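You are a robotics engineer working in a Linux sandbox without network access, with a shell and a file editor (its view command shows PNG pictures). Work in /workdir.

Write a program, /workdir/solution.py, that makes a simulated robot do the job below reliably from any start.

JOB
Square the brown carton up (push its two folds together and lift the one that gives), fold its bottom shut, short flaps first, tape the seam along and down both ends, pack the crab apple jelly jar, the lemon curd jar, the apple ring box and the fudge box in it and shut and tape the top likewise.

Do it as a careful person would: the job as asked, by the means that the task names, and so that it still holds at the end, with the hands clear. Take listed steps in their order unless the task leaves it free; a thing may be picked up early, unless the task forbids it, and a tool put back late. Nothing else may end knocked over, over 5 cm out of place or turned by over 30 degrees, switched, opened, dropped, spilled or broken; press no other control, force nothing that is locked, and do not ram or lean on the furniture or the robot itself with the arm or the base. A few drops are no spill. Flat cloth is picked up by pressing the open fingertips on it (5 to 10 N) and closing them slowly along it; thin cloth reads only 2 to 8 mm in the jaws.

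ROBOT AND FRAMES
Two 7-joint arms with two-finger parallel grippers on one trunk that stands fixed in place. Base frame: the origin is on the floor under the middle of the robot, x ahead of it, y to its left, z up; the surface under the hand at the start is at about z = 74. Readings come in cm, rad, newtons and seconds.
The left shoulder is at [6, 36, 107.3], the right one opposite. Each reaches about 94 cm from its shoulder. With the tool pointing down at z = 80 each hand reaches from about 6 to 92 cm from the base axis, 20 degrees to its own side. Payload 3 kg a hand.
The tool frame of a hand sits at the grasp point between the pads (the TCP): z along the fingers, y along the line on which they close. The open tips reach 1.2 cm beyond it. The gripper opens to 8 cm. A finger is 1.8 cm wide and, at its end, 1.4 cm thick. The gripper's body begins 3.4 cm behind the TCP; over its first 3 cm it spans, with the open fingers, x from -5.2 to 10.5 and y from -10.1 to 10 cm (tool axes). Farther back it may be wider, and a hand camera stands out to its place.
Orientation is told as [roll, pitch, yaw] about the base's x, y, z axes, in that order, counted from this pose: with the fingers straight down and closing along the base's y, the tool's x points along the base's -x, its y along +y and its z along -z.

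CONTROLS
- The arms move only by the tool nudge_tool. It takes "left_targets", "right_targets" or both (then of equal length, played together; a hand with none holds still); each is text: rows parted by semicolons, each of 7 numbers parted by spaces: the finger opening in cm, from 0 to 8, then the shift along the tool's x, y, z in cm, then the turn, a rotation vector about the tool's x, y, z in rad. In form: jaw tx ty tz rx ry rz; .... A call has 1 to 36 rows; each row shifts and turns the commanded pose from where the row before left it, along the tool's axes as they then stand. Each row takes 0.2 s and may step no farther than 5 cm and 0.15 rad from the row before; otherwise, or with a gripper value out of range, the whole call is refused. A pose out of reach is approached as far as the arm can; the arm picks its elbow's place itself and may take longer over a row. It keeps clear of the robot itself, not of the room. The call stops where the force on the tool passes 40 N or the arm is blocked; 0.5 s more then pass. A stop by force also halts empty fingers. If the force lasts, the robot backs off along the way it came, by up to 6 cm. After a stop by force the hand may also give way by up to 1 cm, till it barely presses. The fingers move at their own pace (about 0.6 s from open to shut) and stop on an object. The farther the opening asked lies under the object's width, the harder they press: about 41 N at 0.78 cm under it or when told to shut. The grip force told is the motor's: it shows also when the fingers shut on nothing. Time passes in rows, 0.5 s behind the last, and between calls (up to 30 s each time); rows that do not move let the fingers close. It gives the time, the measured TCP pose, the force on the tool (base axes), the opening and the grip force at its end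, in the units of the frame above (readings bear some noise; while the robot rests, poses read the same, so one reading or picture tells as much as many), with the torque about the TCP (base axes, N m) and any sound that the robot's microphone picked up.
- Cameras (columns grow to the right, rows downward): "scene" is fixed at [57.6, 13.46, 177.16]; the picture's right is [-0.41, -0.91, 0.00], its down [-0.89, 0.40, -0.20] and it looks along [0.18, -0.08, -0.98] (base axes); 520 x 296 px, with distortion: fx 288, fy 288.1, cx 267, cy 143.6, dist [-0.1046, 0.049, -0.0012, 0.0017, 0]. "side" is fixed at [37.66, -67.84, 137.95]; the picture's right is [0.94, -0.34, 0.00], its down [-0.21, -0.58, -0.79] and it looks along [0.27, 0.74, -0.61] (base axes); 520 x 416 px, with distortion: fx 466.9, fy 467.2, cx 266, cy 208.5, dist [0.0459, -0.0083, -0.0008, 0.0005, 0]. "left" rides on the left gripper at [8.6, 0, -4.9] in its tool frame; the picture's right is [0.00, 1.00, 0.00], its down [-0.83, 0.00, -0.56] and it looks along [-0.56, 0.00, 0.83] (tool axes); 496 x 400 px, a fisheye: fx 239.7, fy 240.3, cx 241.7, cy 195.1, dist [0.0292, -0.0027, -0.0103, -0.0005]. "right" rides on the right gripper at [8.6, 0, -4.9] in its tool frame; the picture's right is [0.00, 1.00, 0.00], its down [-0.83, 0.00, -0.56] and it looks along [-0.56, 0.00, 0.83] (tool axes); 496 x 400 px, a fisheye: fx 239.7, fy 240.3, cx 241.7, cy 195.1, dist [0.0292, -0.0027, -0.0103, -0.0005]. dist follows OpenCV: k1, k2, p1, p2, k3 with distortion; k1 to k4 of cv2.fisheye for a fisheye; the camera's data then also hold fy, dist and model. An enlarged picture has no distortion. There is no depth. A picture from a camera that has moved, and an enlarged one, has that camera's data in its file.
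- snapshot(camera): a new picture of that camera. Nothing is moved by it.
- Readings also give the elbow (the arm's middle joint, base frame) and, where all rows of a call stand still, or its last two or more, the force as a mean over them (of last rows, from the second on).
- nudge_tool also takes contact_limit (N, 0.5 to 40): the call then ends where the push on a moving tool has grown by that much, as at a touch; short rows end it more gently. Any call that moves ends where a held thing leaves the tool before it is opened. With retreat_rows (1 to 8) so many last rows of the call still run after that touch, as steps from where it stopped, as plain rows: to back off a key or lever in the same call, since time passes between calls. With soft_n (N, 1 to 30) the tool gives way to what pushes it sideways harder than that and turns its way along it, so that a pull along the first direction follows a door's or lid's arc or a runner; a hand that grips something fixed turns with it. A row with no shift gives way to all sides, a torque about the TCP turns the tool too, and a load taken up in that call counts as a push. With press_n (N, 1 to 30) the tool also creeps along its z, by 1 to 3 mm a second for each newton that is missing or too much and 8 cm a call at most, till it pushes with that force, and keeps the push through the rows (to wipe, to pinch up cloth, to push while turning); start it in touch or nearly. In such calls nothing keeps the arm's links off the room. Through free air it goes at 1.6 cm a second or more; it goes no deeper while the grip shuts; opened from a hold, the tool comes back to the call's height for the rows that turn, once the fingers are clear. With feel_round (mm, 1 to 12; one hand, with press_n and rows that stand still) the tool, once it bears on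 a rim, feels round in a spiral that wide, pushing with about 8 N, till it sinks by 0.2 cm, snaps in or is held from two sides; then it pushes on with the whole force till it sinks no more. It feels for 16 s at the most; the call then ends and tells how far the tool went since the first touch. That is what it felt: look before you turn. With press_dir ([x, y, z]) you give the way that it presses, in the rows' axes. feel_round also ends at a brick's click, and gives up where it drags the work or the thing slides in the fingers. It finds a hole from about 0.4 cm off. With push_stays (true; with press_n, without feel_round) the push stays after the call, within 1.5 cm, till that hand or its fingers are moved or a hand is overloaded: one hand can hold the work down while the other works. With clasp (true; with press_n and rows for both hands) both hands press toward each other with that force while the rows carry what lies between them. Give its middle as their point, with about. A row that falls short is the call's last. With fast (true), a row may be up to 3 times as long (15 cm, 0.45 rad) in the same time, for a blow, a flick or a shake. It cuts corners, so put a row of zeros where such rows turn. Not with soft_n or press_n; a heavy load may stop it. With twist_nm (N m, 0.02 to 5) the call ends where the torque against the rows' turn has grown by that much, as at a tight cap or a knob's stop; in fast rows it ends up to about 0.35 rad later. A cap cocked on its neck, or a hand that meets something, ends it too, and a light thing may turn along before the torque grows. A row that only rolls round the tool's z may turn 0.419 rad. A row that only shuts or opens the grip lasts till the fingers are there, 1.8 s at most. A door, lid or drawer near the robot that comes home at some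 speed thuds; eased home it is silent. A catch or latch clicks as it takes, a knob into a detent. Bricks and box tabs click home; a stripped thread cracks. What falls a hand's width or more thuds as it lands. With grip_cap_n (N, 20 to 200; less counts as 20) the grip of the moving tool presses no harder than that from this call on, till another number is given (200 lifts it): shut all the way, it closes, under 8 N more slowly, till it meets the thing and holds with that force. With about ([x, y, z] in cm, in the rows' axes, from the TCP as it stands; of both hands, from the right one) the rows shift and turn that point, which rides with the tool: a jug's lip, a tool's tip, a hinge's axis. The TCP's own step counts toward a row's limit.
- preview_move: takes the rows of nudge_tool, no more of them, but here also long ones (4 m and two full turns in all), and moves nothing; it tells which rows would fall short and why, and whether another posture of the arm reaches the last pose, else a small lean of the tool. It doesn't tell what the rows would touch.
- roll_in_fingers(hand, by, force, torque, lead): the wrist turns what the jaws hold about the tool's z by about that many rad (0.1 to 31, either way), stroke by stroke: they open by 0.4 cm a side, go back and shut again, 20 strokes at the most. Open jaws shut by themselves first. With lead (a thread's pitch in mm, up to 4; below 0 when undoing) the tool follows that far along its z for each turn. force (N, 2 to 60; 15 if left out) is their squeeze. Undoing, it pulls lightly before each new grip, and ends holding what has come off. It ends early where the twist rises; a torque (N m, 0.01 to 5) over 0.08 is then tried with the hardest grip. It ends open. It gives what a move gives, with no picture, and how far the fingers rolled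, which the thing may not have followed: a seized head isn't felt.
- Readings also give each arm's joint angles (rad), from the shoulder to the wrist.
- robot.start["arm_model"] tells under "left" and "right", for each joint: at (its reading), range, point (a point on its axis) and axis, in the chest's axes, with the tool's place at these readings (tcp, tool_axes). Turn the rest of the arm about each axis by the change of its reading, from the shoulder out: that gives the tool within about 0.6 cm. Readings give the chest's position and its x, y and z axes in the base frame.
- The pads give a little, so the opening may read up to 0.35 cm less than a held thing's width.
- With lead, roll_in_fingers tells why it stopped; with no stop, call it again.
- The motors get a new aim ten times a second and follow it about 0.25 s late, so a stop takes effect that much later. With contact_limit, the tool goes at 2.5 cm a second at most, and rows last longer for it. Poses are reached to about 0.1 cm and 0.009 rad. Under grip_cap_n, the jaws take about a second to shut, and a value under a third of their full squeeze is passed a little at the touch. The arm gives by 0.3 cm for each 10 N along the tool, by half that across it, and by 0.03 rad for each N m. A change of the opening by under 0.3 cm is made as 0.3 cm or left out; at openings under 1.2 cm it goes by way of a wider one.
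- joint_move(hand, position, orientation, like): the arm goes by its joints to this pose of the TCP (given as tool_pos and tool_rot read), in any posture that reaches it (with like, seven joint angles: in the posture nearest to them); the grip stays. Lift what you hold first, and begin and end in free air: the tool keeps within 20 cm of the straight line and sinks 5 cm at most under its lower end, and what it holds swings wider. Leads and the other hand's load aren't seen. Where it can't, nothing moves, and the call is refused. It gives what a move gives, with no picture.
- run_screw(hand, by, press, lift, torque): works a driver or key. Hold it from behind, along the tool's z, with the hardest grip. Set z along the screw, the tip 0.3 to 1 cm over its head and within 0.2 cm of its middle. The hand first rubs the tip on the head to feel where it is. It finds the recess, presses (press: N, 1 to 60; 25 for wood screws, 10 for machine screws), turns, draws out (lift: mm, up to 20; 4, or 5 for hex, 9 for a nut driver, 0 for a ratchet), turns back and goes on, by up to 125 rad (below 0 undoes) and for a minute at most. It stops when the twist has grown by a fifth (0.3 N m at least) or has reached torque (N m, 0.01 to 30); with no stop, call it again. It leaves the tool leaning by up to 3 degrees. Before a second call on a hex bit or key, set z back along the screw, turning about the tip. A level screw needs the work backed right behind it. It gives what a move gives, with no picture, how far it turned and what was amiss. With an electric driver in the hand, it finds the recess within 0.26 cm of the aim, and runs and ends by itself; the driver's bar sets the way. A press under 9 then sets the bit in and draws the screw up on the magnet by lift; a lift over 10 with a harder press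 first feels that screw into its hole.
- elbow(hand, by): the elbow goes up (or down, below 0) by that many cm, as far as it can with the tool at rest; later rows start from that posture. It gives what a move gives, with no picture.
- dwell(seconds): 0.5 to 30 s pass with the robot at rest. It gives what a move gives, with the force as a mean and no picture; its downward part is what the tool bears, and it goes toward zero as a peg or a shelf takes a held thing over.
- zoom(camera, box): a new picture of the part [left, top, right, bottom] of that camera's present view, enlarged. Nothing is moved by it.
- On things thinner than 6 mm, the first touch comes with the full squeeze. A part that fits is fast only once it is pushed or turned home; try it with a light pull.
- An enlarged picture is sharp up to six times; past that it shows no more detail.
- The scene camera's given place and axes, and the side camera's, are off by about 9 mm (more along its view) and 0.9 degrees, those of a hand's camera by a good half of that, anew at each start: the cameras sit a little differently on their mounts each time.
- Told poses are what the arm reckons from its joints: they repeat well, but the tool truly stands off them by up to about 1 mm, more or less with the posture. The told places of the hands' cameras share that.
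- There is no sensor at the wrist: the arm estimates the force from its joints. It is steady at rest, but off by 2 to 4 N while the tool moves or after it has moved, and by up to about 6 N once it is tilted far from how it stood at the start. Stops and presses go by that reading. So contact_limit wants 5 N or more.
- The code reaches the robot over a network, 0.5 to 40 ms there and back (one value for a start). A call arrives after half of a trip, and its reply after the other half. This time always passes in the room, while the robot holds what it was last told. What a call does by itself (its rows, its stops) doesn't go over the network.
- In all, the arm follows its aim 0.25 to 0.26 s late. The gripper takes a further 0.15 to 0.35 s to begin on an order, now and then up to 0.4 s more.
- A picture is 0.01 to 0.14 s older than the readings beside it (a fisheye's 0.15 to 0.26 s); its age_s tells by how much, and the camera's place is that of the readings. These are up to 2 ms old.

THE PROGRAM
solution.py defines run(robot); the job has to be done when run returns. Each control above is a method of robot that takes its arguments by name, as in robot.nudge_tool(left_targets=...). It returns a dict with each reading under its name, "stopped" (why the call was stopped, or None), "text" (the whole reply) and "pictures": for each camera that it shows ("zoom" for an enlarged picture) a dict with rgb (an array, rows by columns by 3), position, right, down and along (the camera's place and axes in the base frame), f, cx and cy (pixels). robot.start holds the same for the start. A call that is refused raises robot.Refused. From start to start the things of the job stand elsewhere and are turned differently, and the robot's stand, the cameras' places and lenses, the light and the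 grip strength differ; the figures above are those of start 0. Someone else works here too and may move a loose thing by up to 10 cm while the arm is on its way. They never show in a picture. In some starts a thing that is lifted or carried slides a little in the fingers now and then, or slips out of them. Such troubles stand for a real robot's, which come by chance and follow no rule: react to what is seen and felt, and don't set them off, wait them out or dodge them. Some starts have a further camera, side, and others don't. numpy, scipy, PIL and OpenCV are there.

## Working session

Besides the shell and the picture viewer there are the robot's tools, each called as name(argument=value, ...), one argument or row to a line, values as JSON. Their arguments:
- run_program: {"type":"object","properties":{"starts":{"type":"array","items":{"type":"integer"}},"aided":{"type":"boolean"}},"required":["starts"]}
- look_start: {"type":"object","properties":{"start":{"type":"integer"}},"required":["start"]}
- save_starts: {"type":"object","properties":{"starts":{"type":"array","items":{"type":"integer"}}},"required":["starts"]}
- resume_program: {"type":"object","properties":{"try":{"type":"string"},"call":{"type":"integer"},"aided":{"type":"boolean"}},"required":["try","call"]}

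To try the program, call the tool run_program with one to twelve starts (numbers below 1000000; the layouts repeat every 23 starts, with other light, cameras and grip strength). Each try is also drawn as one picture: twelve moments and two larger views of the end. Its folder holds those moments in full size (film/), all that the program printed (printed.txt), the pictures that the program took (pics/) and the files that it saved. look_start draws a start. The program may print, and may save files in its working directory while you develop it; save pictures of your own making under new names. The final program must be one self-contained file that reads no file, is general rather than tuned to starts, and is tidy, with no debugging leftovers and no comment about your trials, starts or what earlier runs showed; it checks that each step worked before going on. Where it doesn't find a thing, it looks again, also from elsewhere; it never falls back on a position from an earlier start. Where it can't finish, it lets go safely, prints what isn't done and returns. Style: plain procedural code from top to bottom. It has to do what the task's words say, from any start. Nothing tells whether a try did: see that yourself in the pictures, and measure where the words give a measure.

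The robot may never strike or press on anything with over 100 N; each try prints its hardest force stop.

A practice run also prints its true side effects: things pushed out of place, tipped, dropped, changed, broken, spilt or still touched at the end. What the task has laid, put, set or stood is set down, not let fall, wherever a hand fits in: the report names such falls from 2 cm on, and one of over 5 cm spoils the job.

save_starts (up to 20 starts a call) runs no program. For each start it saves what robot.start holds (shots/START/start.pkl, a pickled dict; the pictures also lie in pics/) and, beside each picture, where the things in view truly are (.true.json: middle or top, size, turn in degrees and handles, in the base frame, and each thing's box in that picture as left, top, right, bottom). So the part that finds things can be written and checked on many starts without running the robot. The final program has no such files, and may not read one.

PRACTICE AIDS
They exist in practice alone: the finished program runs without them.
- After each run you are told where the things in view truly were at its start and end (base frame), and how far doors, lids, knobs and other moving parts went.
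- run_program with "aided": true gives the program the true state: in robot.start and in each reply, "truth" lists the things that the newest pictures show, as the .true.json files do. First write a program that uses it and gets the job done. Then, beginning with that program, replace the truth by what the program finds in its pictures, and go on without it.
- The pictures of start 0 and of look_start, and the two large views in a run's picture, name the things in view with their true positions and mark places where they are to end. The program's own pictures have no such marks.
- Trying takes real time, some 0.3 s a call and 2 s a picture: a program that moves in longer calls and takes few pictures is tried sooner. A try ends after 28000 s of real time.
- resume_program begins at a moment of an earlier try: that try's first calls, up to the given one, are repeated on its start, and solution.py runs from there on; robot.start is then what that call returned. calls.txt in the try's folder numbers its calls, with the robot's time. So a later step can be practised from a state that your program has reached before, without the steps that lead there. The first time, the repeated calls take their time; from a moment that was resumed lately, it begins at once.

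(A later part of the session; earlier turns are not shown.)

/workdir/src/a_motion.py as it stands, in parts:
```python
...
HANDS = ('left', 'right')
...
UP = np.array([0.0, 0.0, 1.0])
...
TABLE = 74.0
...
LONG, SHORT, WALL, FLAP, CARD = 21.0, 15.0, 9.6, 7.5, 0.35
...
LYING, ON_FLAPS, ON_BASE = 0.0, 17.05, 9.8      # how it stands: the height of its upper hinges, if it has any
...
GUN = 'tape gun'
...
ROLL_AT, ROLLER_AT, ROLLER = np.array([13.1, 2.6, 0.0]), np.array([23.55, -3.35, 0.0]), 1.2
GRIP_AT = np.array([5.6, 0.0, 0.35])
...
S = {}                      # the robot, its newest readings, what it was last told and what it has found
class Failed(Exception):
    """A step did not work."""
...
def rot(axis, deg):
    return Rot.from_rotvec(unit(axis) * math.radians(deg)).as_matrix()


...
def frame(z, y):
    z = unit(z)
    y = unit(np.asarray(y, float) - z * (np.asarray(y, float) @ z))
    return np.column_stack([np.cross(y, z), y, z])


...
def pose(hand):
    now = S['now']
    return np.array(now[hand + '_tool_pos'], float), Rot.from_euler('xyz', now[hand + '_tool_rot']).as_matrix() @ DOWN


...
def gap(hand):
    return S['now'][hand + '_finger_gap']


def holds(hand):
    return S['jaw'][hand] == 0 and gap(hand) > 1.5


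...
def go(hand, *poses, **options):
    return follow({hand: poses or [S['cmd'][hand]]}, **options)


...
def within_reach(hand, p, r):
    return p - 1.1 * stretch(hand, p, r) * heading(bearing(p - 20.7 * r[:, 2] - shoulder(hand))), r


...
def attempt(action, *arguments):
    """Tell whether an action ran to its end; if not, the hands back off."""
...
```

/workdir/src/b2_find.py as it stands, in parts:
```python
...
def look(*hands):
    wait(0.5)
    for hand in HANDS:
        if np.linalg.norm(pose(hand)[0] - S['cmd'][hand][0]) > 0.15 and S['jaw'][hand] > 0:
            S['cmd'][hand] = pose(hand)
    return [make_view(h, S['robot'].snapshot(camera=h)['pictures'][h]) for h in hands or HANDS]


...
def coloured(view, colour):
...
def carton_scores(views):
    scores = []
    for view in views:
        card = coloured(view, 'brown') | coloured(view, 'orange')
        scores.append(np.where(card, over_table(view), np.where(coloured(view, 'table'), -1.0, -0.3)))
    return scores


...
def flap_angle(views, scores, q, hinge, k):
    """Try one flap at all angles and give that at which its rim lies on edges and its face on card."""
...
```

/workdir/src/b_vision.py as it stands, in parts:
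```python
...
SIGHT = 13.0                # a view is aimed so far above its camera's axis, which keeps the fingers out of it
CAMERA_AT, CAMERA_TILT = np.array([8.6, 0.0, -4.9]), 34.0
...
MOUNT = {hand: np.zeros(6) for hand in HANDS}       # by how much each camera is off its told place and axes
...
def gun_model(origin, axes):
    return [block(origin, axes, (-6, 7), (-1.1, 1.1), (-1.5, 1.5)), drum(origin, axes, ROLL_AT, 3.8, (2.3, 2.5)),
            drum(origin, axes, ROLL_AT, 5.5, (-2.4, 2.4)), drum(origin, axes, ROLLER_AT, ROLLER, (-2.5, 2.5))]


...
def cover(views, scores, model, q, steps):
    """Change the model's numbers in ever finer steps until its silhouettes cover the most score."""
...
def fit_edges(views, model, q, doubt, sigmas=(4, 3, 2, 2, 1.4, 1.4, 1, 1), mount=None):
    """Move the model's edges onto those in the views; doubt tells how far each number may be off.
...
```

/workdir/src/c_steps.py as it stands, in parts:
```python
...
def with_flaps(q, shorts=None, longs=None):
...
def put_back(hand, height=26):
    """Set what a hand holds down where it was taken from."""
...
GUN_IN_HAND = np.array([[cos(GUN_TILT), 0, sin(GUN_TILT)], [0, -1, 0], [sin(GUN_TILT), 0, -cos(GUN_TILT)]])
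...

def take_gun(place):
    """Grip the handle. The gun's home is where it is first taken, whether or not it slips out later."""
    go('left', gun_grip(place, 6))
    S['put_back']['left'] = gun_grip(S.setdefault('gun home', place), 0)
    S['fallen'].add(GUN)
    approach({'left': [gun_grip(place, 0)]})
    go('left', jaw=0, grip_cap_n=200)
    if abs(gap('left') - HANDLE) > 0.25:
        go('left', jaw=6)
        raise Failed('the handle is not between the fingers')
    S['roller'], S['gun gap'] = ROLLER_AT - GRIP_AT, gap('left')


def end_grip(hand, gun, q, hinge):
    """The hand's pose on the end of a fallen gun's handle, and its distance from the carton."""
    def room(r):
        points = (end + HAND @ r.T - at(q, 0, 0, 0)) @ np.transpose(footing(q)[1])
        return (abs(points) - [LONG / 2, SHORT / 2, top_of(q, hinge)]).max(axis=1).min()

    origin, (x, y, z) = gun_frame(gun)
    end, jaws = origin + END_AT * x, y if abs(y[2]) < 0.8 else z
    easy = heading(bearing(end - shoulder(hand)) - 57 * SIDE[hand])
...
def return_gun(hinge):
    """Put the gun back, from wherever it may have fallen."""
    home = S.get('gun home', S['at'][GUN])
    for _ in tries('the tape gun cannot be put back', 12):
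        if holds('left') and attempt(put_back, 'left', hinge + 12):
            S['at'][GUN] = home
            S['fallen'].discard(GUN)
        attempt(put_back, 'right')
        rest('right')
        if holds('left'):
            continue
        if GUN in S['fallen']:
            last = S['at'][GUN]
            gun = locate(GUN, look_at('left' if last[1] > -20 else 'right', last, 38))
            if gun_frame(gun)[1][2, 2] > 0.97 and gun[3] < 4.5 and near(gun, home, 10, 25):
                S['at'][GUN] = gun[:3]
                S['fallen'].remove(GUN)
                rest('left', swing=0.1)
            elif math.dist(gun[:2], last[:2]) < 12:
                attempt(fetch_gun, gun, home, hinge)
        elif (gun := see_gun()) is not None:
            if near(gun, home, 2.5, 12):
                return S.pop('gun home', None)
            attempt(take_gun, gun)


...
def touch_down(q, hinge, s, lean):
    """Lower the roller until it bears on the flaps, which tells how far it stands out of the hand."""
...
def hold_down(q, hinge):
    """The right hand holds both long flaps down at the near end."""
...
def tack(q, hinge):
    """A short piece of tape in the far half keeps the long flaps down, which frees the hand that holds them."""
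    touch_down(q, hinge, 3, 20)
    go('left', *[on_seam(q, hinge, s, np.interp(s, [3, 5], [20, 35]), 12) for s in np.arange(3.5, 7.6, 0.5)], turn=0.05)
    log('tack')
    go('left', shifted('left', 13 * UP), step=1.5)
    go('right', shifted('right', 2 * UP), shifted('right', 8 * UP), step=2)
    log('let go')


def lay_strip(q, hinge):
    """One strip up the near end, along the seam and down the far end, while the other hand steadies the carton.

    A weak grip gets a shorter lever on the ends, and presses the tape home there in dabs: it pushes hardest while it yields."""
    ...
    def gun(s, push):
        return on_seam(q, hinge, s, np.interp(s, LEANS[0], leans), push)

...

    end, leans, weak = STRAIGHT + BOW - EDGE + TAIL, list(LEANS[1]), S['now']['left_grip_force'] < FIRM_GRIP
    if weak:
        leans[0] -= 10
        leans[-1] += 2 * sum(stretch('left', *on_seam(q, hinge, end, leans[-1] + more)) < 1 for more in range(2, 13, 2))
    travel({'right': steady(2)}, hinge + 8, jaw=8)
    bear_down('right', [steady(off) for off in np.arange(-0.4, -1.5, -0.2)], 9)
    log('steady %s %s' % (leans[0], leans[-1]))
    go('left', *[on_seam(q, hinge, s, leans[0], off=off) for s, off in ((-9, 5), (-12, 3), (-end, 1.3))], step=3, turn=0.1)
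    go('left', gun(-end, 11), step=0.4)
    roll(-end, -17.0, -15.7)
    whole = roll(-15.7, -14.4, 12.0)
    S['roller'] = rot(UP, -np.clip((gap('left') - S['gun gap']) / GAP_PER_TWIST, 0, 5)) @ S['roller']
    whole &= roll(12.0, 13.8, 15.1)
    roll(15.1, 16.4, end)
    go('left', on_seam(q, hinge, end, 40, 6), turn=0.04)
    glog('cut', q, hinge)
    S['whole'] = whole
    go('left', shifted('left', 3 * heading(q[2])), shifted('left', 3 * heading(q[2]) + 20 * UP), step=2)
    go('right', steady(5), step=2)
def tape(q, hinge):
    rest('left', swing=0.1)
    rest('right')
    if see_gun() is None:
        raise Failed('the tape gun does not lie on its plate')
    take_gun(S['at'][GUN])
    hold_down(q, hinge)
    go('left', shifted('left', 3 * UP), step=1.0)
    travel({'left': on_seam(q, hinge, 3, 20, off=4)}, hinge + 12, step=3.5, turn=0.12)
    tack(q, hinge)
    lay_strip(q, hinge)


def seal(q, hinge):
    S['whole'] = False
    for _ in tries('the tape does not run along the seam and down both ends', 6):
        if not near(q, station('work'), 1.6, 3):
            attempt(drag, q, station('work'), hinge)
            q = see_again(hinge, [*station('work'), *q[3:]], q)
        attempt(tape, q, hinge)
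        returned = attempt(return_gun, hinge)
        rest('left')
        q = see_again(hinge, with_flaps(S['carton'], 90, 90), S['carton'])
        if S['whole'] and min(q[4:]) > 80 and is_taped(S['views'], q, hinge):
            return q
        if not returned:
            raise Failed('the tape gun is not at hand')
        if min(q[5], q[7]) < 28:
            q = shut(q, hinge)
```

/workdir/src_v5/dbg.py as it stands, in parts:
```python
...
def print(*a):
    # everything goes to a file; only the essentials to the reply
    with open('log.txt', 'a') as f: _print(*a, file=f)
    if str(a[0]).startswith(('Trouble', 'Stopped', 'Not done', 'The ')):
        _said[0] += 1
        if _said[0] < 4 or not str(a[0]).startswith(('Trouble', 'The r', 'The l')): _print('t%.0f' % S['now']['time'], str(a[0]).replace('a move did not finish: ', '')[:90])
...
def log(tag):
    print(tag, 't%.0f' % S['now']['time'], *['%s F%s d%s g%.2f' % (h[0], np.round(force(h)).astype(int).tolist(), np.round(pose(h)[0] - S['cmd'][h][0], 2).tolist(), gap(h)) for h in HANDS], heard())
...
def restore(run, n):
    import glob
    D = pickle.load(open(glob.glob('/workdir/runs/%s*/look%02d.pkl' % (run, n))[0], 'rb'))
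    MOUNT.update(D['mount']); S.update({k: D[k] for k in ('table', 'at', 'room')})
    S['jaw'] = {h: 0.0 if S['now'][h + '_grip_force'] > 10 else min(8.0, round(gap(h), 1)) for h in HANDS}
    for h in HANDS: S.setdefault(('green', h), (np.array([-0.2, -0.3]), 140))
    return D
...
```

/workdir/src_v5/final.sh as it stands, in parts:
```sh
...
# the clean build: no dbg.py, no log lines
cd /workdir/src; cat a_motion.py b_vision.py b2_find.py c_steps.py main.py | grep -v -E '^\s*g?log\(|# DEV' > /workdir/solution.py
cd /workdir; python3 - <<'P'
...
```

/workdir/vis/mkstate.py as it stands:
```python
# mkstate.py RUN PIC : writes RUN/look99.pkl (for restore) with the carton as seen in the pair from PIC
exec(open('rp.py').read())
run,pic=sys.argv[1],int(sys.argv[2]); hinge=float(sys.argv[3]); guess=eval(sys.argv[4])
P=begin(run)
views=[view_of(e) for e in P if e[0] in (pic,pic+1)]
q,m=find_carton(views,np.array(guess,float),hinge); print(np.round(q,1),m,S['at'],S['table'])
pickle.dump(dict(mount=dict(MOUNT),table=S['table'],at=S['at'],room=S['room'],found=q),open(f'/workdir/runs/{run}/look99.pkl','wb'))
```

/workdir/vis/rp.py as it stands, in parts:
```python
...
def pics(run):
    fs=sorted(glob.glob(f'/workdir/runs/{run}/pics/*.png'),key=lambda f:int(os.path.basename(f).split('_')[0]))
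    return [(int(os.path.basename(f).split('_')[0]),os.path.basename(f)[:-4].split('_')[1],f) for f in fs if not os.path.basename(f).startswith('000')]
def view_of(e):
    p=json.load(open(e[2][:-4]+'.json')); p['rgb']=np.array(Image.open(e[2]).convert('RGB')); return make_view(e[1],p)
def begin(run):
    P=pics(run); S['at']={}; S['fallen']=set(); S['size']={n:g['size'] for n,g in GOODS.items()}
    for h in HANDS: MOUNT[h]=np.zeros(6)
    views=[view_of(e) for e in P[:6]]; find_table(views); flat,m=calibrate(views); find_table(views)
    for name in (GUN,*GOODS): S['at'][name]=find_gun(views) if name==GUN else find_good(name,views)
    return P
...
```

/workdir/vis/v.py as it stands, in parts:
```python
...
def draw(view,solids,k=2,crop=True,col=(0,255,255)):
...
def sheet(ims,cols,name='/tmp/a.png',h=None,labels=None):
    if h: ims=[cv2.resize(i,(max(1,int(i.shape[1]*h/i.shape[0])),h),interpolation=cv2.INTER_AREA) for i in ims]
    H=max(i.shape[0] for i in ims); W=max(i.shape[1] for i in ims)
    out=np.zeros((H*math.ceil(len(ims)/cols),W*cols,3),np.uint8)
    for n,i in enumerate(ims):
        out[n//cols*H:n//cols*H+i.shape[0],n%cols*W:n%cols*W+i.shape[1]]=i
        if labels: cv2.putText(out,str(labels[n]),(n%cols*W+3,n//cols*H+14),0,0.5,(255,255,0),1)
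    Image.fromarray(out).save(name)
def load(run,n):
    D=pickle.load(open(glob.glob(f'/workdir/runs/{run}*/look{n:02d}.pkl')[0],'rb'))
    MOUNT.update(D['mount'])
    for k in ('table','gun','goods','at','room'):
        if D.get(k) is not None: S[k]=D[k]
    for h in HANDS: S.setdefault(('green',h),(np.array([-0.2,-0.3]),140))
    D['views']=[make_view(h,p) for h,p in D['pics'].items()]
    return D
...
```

```bash
cd /workdir
cd vis; cat > t42.py <<'P'
exec(open('rp.py').read())
fs=['090_start204/pics/%s.png'%n for n in ('544_left','545_right','561_right','571_left')]
import re
others=[f for r in ('085','086','084','083') for f in sorted(glob.glob('/workdir/runs/%s*/pics/*_left.png'%r))]
print(len(others))
sheet([np.array(Image.open('/workdir/runs/'+f).convert('RGB')) for f in fs],2)
P
python3 t42.py; ls /workdir/runs/08[1-6]*/pics | grep png | tr '\n' ' ' | cut -c1-1500
```

```text
71
177_right.png 187_left.png 188_right.png 196_left.png 316_left.png 321_left.png 322_right.png 287_left.png 178_right.png 187_left.png 286_left.png 295_left.png 305_left.png 178_right.png 187_left.png 210_left.png 214_left.png 216_left.png 219_left.png 221_left.png 223_left.png 225_left.png 227_left.png 229_left.png 242_left.png 248_left.png 249_right.png 255_left.png 265_left.png 270_left.png 272_left.png 274_left.png 276_left.png 278_left.png 281_left.png 283_left.png 285_left.png 296_left.png 302_left.png 303_right.png 309_left.png 320_left.png 324_left.png 326_left.png 328_left.png 331_left.png 333_left.png 335_left.png 337_left.png 339_left.png 351_left.png 356_left.png 357_right.png 178_right.png 187_left.png 188_right.png 196_left.png 254_left.png 259_left.png 260_right.png 269_left.png 270_right.png 277_left.png 333_left.png 338_left.png 339_right.png 348_left.png 349_right.png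 356_left.png 412_left.png 418_left.png 419_right.png 427_left.png 428_right.png 435_left.png 488_left.png 493_left.png 494_right.png 596_right.png 604_left.png 660_left.png 665_left.png 666_right.png 674_left.png 675_right.png 682_left.png 736_left.png 741_left.png 742_right.png 750_left.png 751_right.png 759_left.png 813_left.png 818_left.png 819_right.png 827_left.png 828_right.png 836_left.png 891_left.png 896_left.png 897_right.png 
```

View /tmp/a.png

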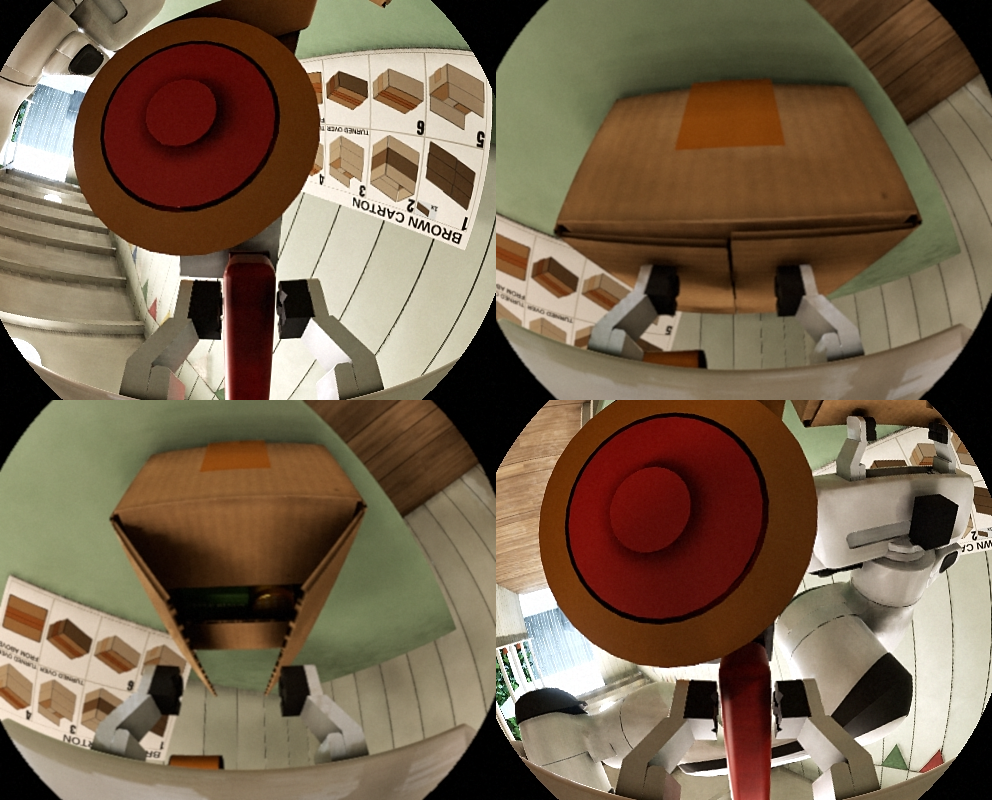

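```bash
cd /workdir && grep -h "twist" runs/08[34]*/log.txt | cut -c1-120 | head -40; cd vis; cat > t43.py <<'P'
exec(open('rp.py').read())
def hub_in_hand(view):
    axes_tool=None
    # tool frame from the camera's data
    tilt=rot([1,0,0],SIGHT); cam=tilt@view['axes']   # right, down, along
    r=np.column_stack([-0.83*cam[1]-0.56*cam[2],cam[0],-0.56*cam[1]+0.83*cam[2]]); r=frame(r[:,2],r[:,1]); p=view['eye']-r@CAMERA_AT
    G=(r@GUN_IN_HAND).T
    def model(q):
        axes=Rot.from_rotvec(np.radians([0,q[3],0])).as_matrix().T@G
        origin=p+(ROLL_AT-GRIP_AT+q[:3])@G-ROLL_AT@axes
        return gun_model(origin,axes)[1:3]
    score=np.where(coloured(view,'red'),1.0,-1.0)
    q,_=cover([view],[score],lambda q:model(q)[:1],np.zeros(4),[1,0.5,1,0])
    q2,found=fit_edges([view],model,q,[0.3,0.3,0.3,4])
    return q,q2,found,model(q2)
ims=[];lab=[]
for run,state in (('083_start140',('080_start140',14)),('084_start140',('080_start140',14)),('090_start204',('088_start204',99))):
    D=pickle.load(open('/workdir/runs/%s/look%02d.pkl'%state,'rb')); MOUNT.update(D['mount'])
    for h in HANDS: S['green',h]=(np.array([-0.2,-0.3]),140)
    for e in pics(run):
        if e[1]!='left': continue
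        v=view_of(e)
        if coloured(v,'red').sum()<12000: continue
        q,q2,found,solids=hub_in_hand(v)
        print(run[:3],e[0],q[:3],q2,round(found,2))
        if len(ims)<2 or run[:3]=='090' and e[0] in (544,571): ims.append(draw(v,solids,k=1,crop=False)); lab.append(e[0])
sheet(ims,2,labels=lab)
P
python3 t43.py
```

```text
  state F [4, 0, -3] d [0.19, -0.01, 0.19] M [-8, -44, 30] g2.58 H[2.9, 0.6, -0.4] twist -10.7 tilt 9.3 roller 12.34 3.2
  state F [9, -1, 0] d [0.37, 0.15, 0.47] M [-20, -35, 42] g2.66 H[3.2, 0.5, -0.4] twist -12.7 tilt 10.8 roller 12.55 3.
  state F [11, 0, 2] d [0.52, 0.19, 0.65] M [-10, -46, 36] g2.70 H[3.2, 0.6, -0.5] twist -13.8 tilt 11.0 roller 12.63 3.
  -99.0:- g2.20 m-12 H[-0.1, 0.0, -0.1] twist -0.3 tilt -0.0 roller -14.08 -0.28 -5.05
  -14.4:r g2.28 m63 H[0.2, -0.2, -0.2] twist 2.4 tilt 0.4 roller -11.98 -0.19 -2.06
  -9.6:r g2.28 m56 H[0.4, -0.2, -0.2] twist 3.2 tilt 0.7 roller -10.45 -0.12 1.45
  2.4:rrr g2.31 m70 H[0.3, -0.3, -0.2] twist 3.8 tilt 1.0 roller 1.32 -0.08 1.42
  9.6:rrrr g2.25 m-47 H[0.0, 0.3, -0.2] twist -2.9 tilt 0.1 roller 10.44 -0.33 1.67
  12.0:- g2.25 m-16 H[0.2, 0.2, -0.2] twist -2.0 tilt 1.1 roller 12.09 -0.01 0.01
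  14.0:- g2.42 m-44 H[0.4, 0.7, -0.3] twist -6.4 tilt 2.3 roller 12.09 0.46 -2.19
  17.6:- g2.42 m-57 H[0.4, 0.6, -0.3] twist -7.0 tilt 2.3 roller 12.21 0.46 -5.86
  99.0:- g2.38 m-13 H[0.3, 0.5, -0.3] twist -5.6 tilt 2.2 roller 12.63 0.41 -5.64
  -99.0:- g2.20 m-7 H[0.2, 0.0, -0.1] twist -0.0 tilt 0.0 roller -14.09 -0.16 -5.10
  -14.4:r g2.27 m68 H[0.3, -0.1, -0.1] twist 2.5 tilt -0.1 roller -12.06 -0.22 -2.35
  -9.6:r g2.30 m67 H[0.5, -0.2, -0.2] twist 3.5 tilt 0.4 roller -10.62 -0.14 1.45
  2.4:rrr g2.32 m66 H[0.4, -0.2, -0.2] twist 3.7 tilt 0.7 roller 0.95 -0.07 1.43
  9.6:rr g2.25 m-59 H[0.2, 0.2, -0.2] twist -2.4 tilt 0.4 roller 10.42 -0.16 1.56
  12.0:- g2.25 m-20 H[0.3, 0.2, -0.2] twist -2.2 tilt 0.3 roller 12.23 -0.26 -0.09
  14.0:- g2.37 m-40 H[0.5, 0.5, -0.3] twist -5.3 tilt 1.9 roller 12.15 0.42 -2.19
  17.6:- g2.37 m-24 H[0.4, 0.5, -0.3] twist -5.1 tilt 2.2 roller 12.10 0.52 -5.76
  99.0:s g2.37 m-16 H[0.4, 0.4, -0.3] twist -5.0 tilt 1.4 roller 12.59 0.33 -5.73
  -99.0:- g2.20 m12 H[0.2, 0.1, -0.1] twist -0.6 tilt -0.2 roller -14.09 -0.08 -5.04
  -14.4:- g2.25 m64 H[0.3, -0.1, -0.1] twist 2.0 tilt 0.2 roller -12.00 -0.01 -2.06
  -9.6:r g2.28 m89 H[0.5, -0.2, -0.2] twist 2.7 tilt 0.5 roller -10.64 0.05 1.38
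  2.4:rrr g2.30 m71 H[0.5, -0.2, -0.1] twist 2.7 tilt 0.4 roller 1.20 -0.01 1.49
  9.6:rrr g2.27 m-62 H[0.3, 0.3, -0.2] twist -2.9 tilt 0.6 roller 10.60 0.04 1.62
  12.0:- g2.27 m-4 H[0.4, 0.2, -0.1] twist -2.9 tilt 0.6 roller 12.35 -0.02 -0.09
  14.0:- g2.39 m-30 H[0.5, 0.6, -0.2] twist -6.1 tilt 1.7 roller 12.24 0.50 -2.36
  17.6:- g2.39 m-37 H[0.5, 0.5, -0.2] twist -6.0 tilt 1.3 roller 12.20 0.37 -5.94
  99.0:s g2.39 m-36 H[0.5, 0.5, -0.3] twist -5.8 tilt 1.9 roller 12.66 0.58 -5.67
083 286 [ 3.25 -2.06  1.62] [ 3.11 -2.06  1.64  0.43] 0.57
083 295 [ 3.5  -2.62  1.5 ] [ 3.35 -2.59  1.64  0.2 ] 0.46
083 305 [ 3.5  -2.75  1.62] [ 3.35 -2.76  1.68  0.28] 0.47
084 210 [0.62 0.18 0.  ] [0.58 0.04 0.24 0.69] 0.54
084 214 [0.63 0.56 0.12] [0.63 0.43 0.34 0.7 ] 0.72
084 216 [0.75 0.5  0.25] [0.65 0.47 0.39 0.43] 0.69
084 219 [0.62 0.69 0.12] [0.61 0.59 0.37 0.41] 0.68
084 221 [ 0.75 -0.18  0.12] [ 0.72 -0.26  0.34  1.58] 0.67
084 223 [ 0.75 -0.19  0.25] [ 0.73 -0.23  0.41 -1.16] 0.69
084 225 [ 1.   -0.88  0.38] [ 0.93 -0.9   0.53  1.82] 0.52
084 227 [ 1.   -0.88  0.38] [ 0.96 -0.88  0.57  1.07] 0.58
084 229 [ 1.   -0.75  0.5 ] [ 0.94 -0.71  0.62  0.54] 0.6
084 265 [0.75 0.18 0.  ] [0.68 0.06 0.22 1.56] 0.69
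084 270 [0.75 0.56 0.  ] [ 0.68  0.44  0.25 -0.58] 0.78
084 272 [0.75 0.63 0.12] [ 0.69  0.54  0.32 -0.85] 0.76
084 274 [0.75 0.81 0.  ] [0.72 0.62 0.3  0.85] 0.66
084 276 [ 0.88 -0.18  0.12] [ 0.82 -0.23  0.32 -1.1 ] 0.74
084 278 [ 1.   -0.18  0.12] [ 0.9  -0.26  0.37  1.71] 0.64
084 281 [ 1.12 -0.69  0.37] [ 1.05 -0.7   0.54  0.75] 0.58
084 283 [ 1.12 -0.69  0.37] [ 1.06 -0.7   0.55  0.66] 0.58
084 285 [ 1.12 -0.75  0.5 ] [ 1.06 -0.66  0.56  0.29] 0.62
084 320 [0.75 0.13 0.12] [0.74 0.06 0.36 1.22] 0.68
084 324 [0.87 0.38 0.25] [0.81 0.34 0.38 0.82] 0.71
084 326 [0.87 0.56 0.25] [0.8  0.45 0.43 0.68] 0.65
084 328 [0.87 0.56 0.25] [0.8  0.53 0.4  0.66] 0.7
084 331 [ 1.   -0.18  0.12] [ 0.93 -0.29  0.37  1.65] 0.68
084 333 [ 1.   -0.25  0.25] [ 0.97 -0.3   0.44 -1.41] 0.71
084 335 [ 1.13 -0.75  0.38] [ 1.09 -0.76  0.57  0.36] 0.58
084 337 [ 1.13 -0.75  0.38] [ 1.12 -0.76  0.6   0.51] 0.6
084 339 [ 1.13 -0.75  0.38] [ 1.1  -0.76  0.59  0.02] 0.58
090 544 [-0.25  0.06 -4.25] [-0.33 -0.01 -4.01  1.83] 0.43
090 555 [-0.25  0.01 -4.13] [-0.41 -0.17 -3.73  4.13] 0.61
090 557 [-0.38  0.24 -4.12] [-0.57  0.08 -3.81  5.38] 0.63
090 560 [-0.25  0.14 -3.64] [-0.36 -0.05 -3.29  2.21] 0.65
090 567 [-0.25  0.31 -2.12] [-0.25  0.26 -1.99 -0.57] 0.66
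090 569 [-0.25  0.25 -2.  ] [-0.2   0.31 -1.92 -2.34] 0.73
090 571 [-0.25  0.25 -2.  ] [-0.26  0.28 -1.98 -0.86] 0.67
```

View /tmp/a.png

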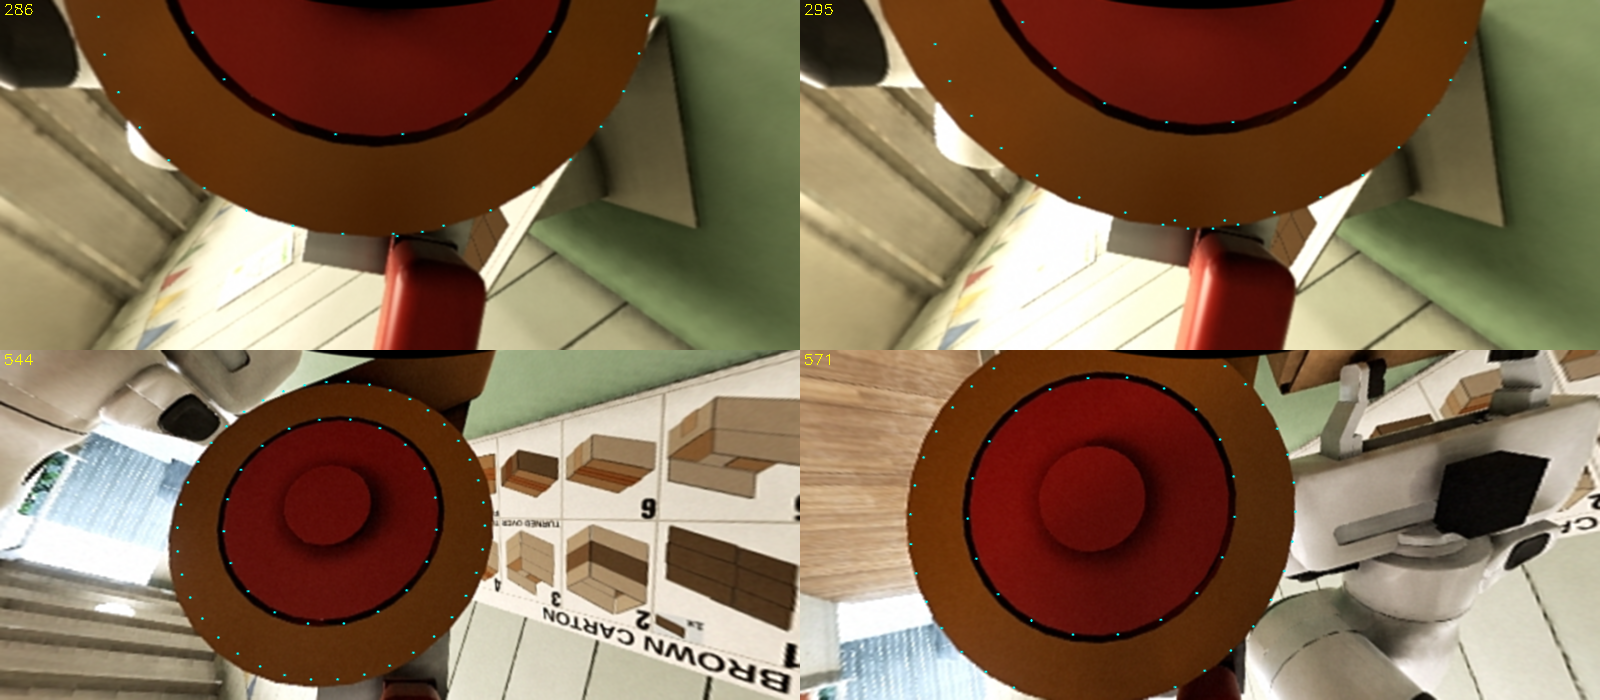

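```bash
cd /workdir/src && python3 - <<'P'
def sub(f, pairs):
    s=open(f).read()
    for a,b in pairs:
        assert s.count(a)==1,(f,a)
        s=s.replace(a,b)
    open(f,'w').write(s)
sub('c_steps.py',[
('''def take_gun(place):
''','''def hub_in_hand():
    """By how much the hub of the gun's roll is off its place in the left hand."""
    def hub(offset):
        return gun_model(p + (offset - GRIP_AT) @ axes, axes)[1:2]

    views, (p, r) = look('left'), pose('left')
    axes = (r @ GUN_IN_HAND).T
    return cover(views, [np.where(coloured(views[0], 'red'), 1.0, -1.0)], hub, np.zeros(3), [1, 0.5, 1])[0]


def check_grip():
    hub = hub_in_hand()
    print('hub', hub, 'first', S['hub'])  # DEV
    if abs(hub - S['hub']).max() > 0.55:
        raise Failed('the tape gun has slid in the fingers')


def take_gun(place):
'''),
('''    S['roller'], S['gun gap'] = ROLLER_AT - GRIP_AT, gap('left')
''','''    S['roller'], S['gun gap'] = ROLLER_AT - GRIP_AT, gap('left')


def lay_gun_back(hinge):
    p, r = S['cmd']['left']
    roller = p + r @ GUN_IN_HAND @ (ROLLER_AT - GRIP_AT)
    low = TABLE + hinge + FLAP + 2 - roller[2]
    if low > 0 and math.dist(roller[:2], S['carton'][:2]) < 22:
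        go('left', within_reach('left', p + low * UP, r), step=2)
    put_back('left', hinge + 12)
'''),
("attempt(put_back, 'left', hinge + 12)","attempt(lay_gun_back, hinge)"),
('''    touch_down(q, hinge, 3, 20)
''','''    check_grip()
    touch_down(q, hinge, 3, 20)
'''),
('''    log('let go')
''','''    log('let go')
    views = look('right')
    print('tacked', [flap_angle(views, carton_scores(views), with_flaps(q, 90, 90), hinge, k) for k in (1, 3)])  # DEV
    if min(flap_angle(views, carton_scores(views), with_flaps(q, 90, 90), hinge, k) for k in (1, 3)) < 65:
        raise Failed('the tack does not hold the flaps down')
'''),
('''step=3, turn=0.1)
    go('left', gun(-end, 11), step=0.4)
''','''step=3, turn=0.1)
    check_grip()
    go('left', gun(-end, 11), step=0.4)
'''),
('''    take_gun(S['at'][GUN])
    hold_down(q, hinge)
''','''    take_gun(S['at'][GUN])
    S['hub'] = hub_in_hand()
    hold_down(q, hinge)
'''),
("down both ends', 6):","down both ends', 8):"),
])
P
cat > ../vis/t44.py <<'P'
exec(open('rp.py').read())
D=pickle.load(open('/workdir/runs/088_start204/look99.pkl','rb')); MOUNT.update(D['mount']); S['table']=D['table']
for h in HANDS: S['green',h]=(np.array([-0.2,-0.3]),140)
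v=[view_of(e) for e in pics('090_start204') if e[0]==561]
print([flap_angle(v,carton_scores(v),with_flaps(D['found'],90,90),ON_BASE,k) for k in (1,3)])
ims=[]
P=begin('088_start209')
for e in P[-14:]:
    if e[1]=='left': ims.append(np.clip(view_of(e)['rgb'],0,255).astype(np.uint8)); 
sheet(ims[-8:],2)
P
cd ../vis; python3 t44.py
```

```text
[np.int64(39), np.int64(39)]
```

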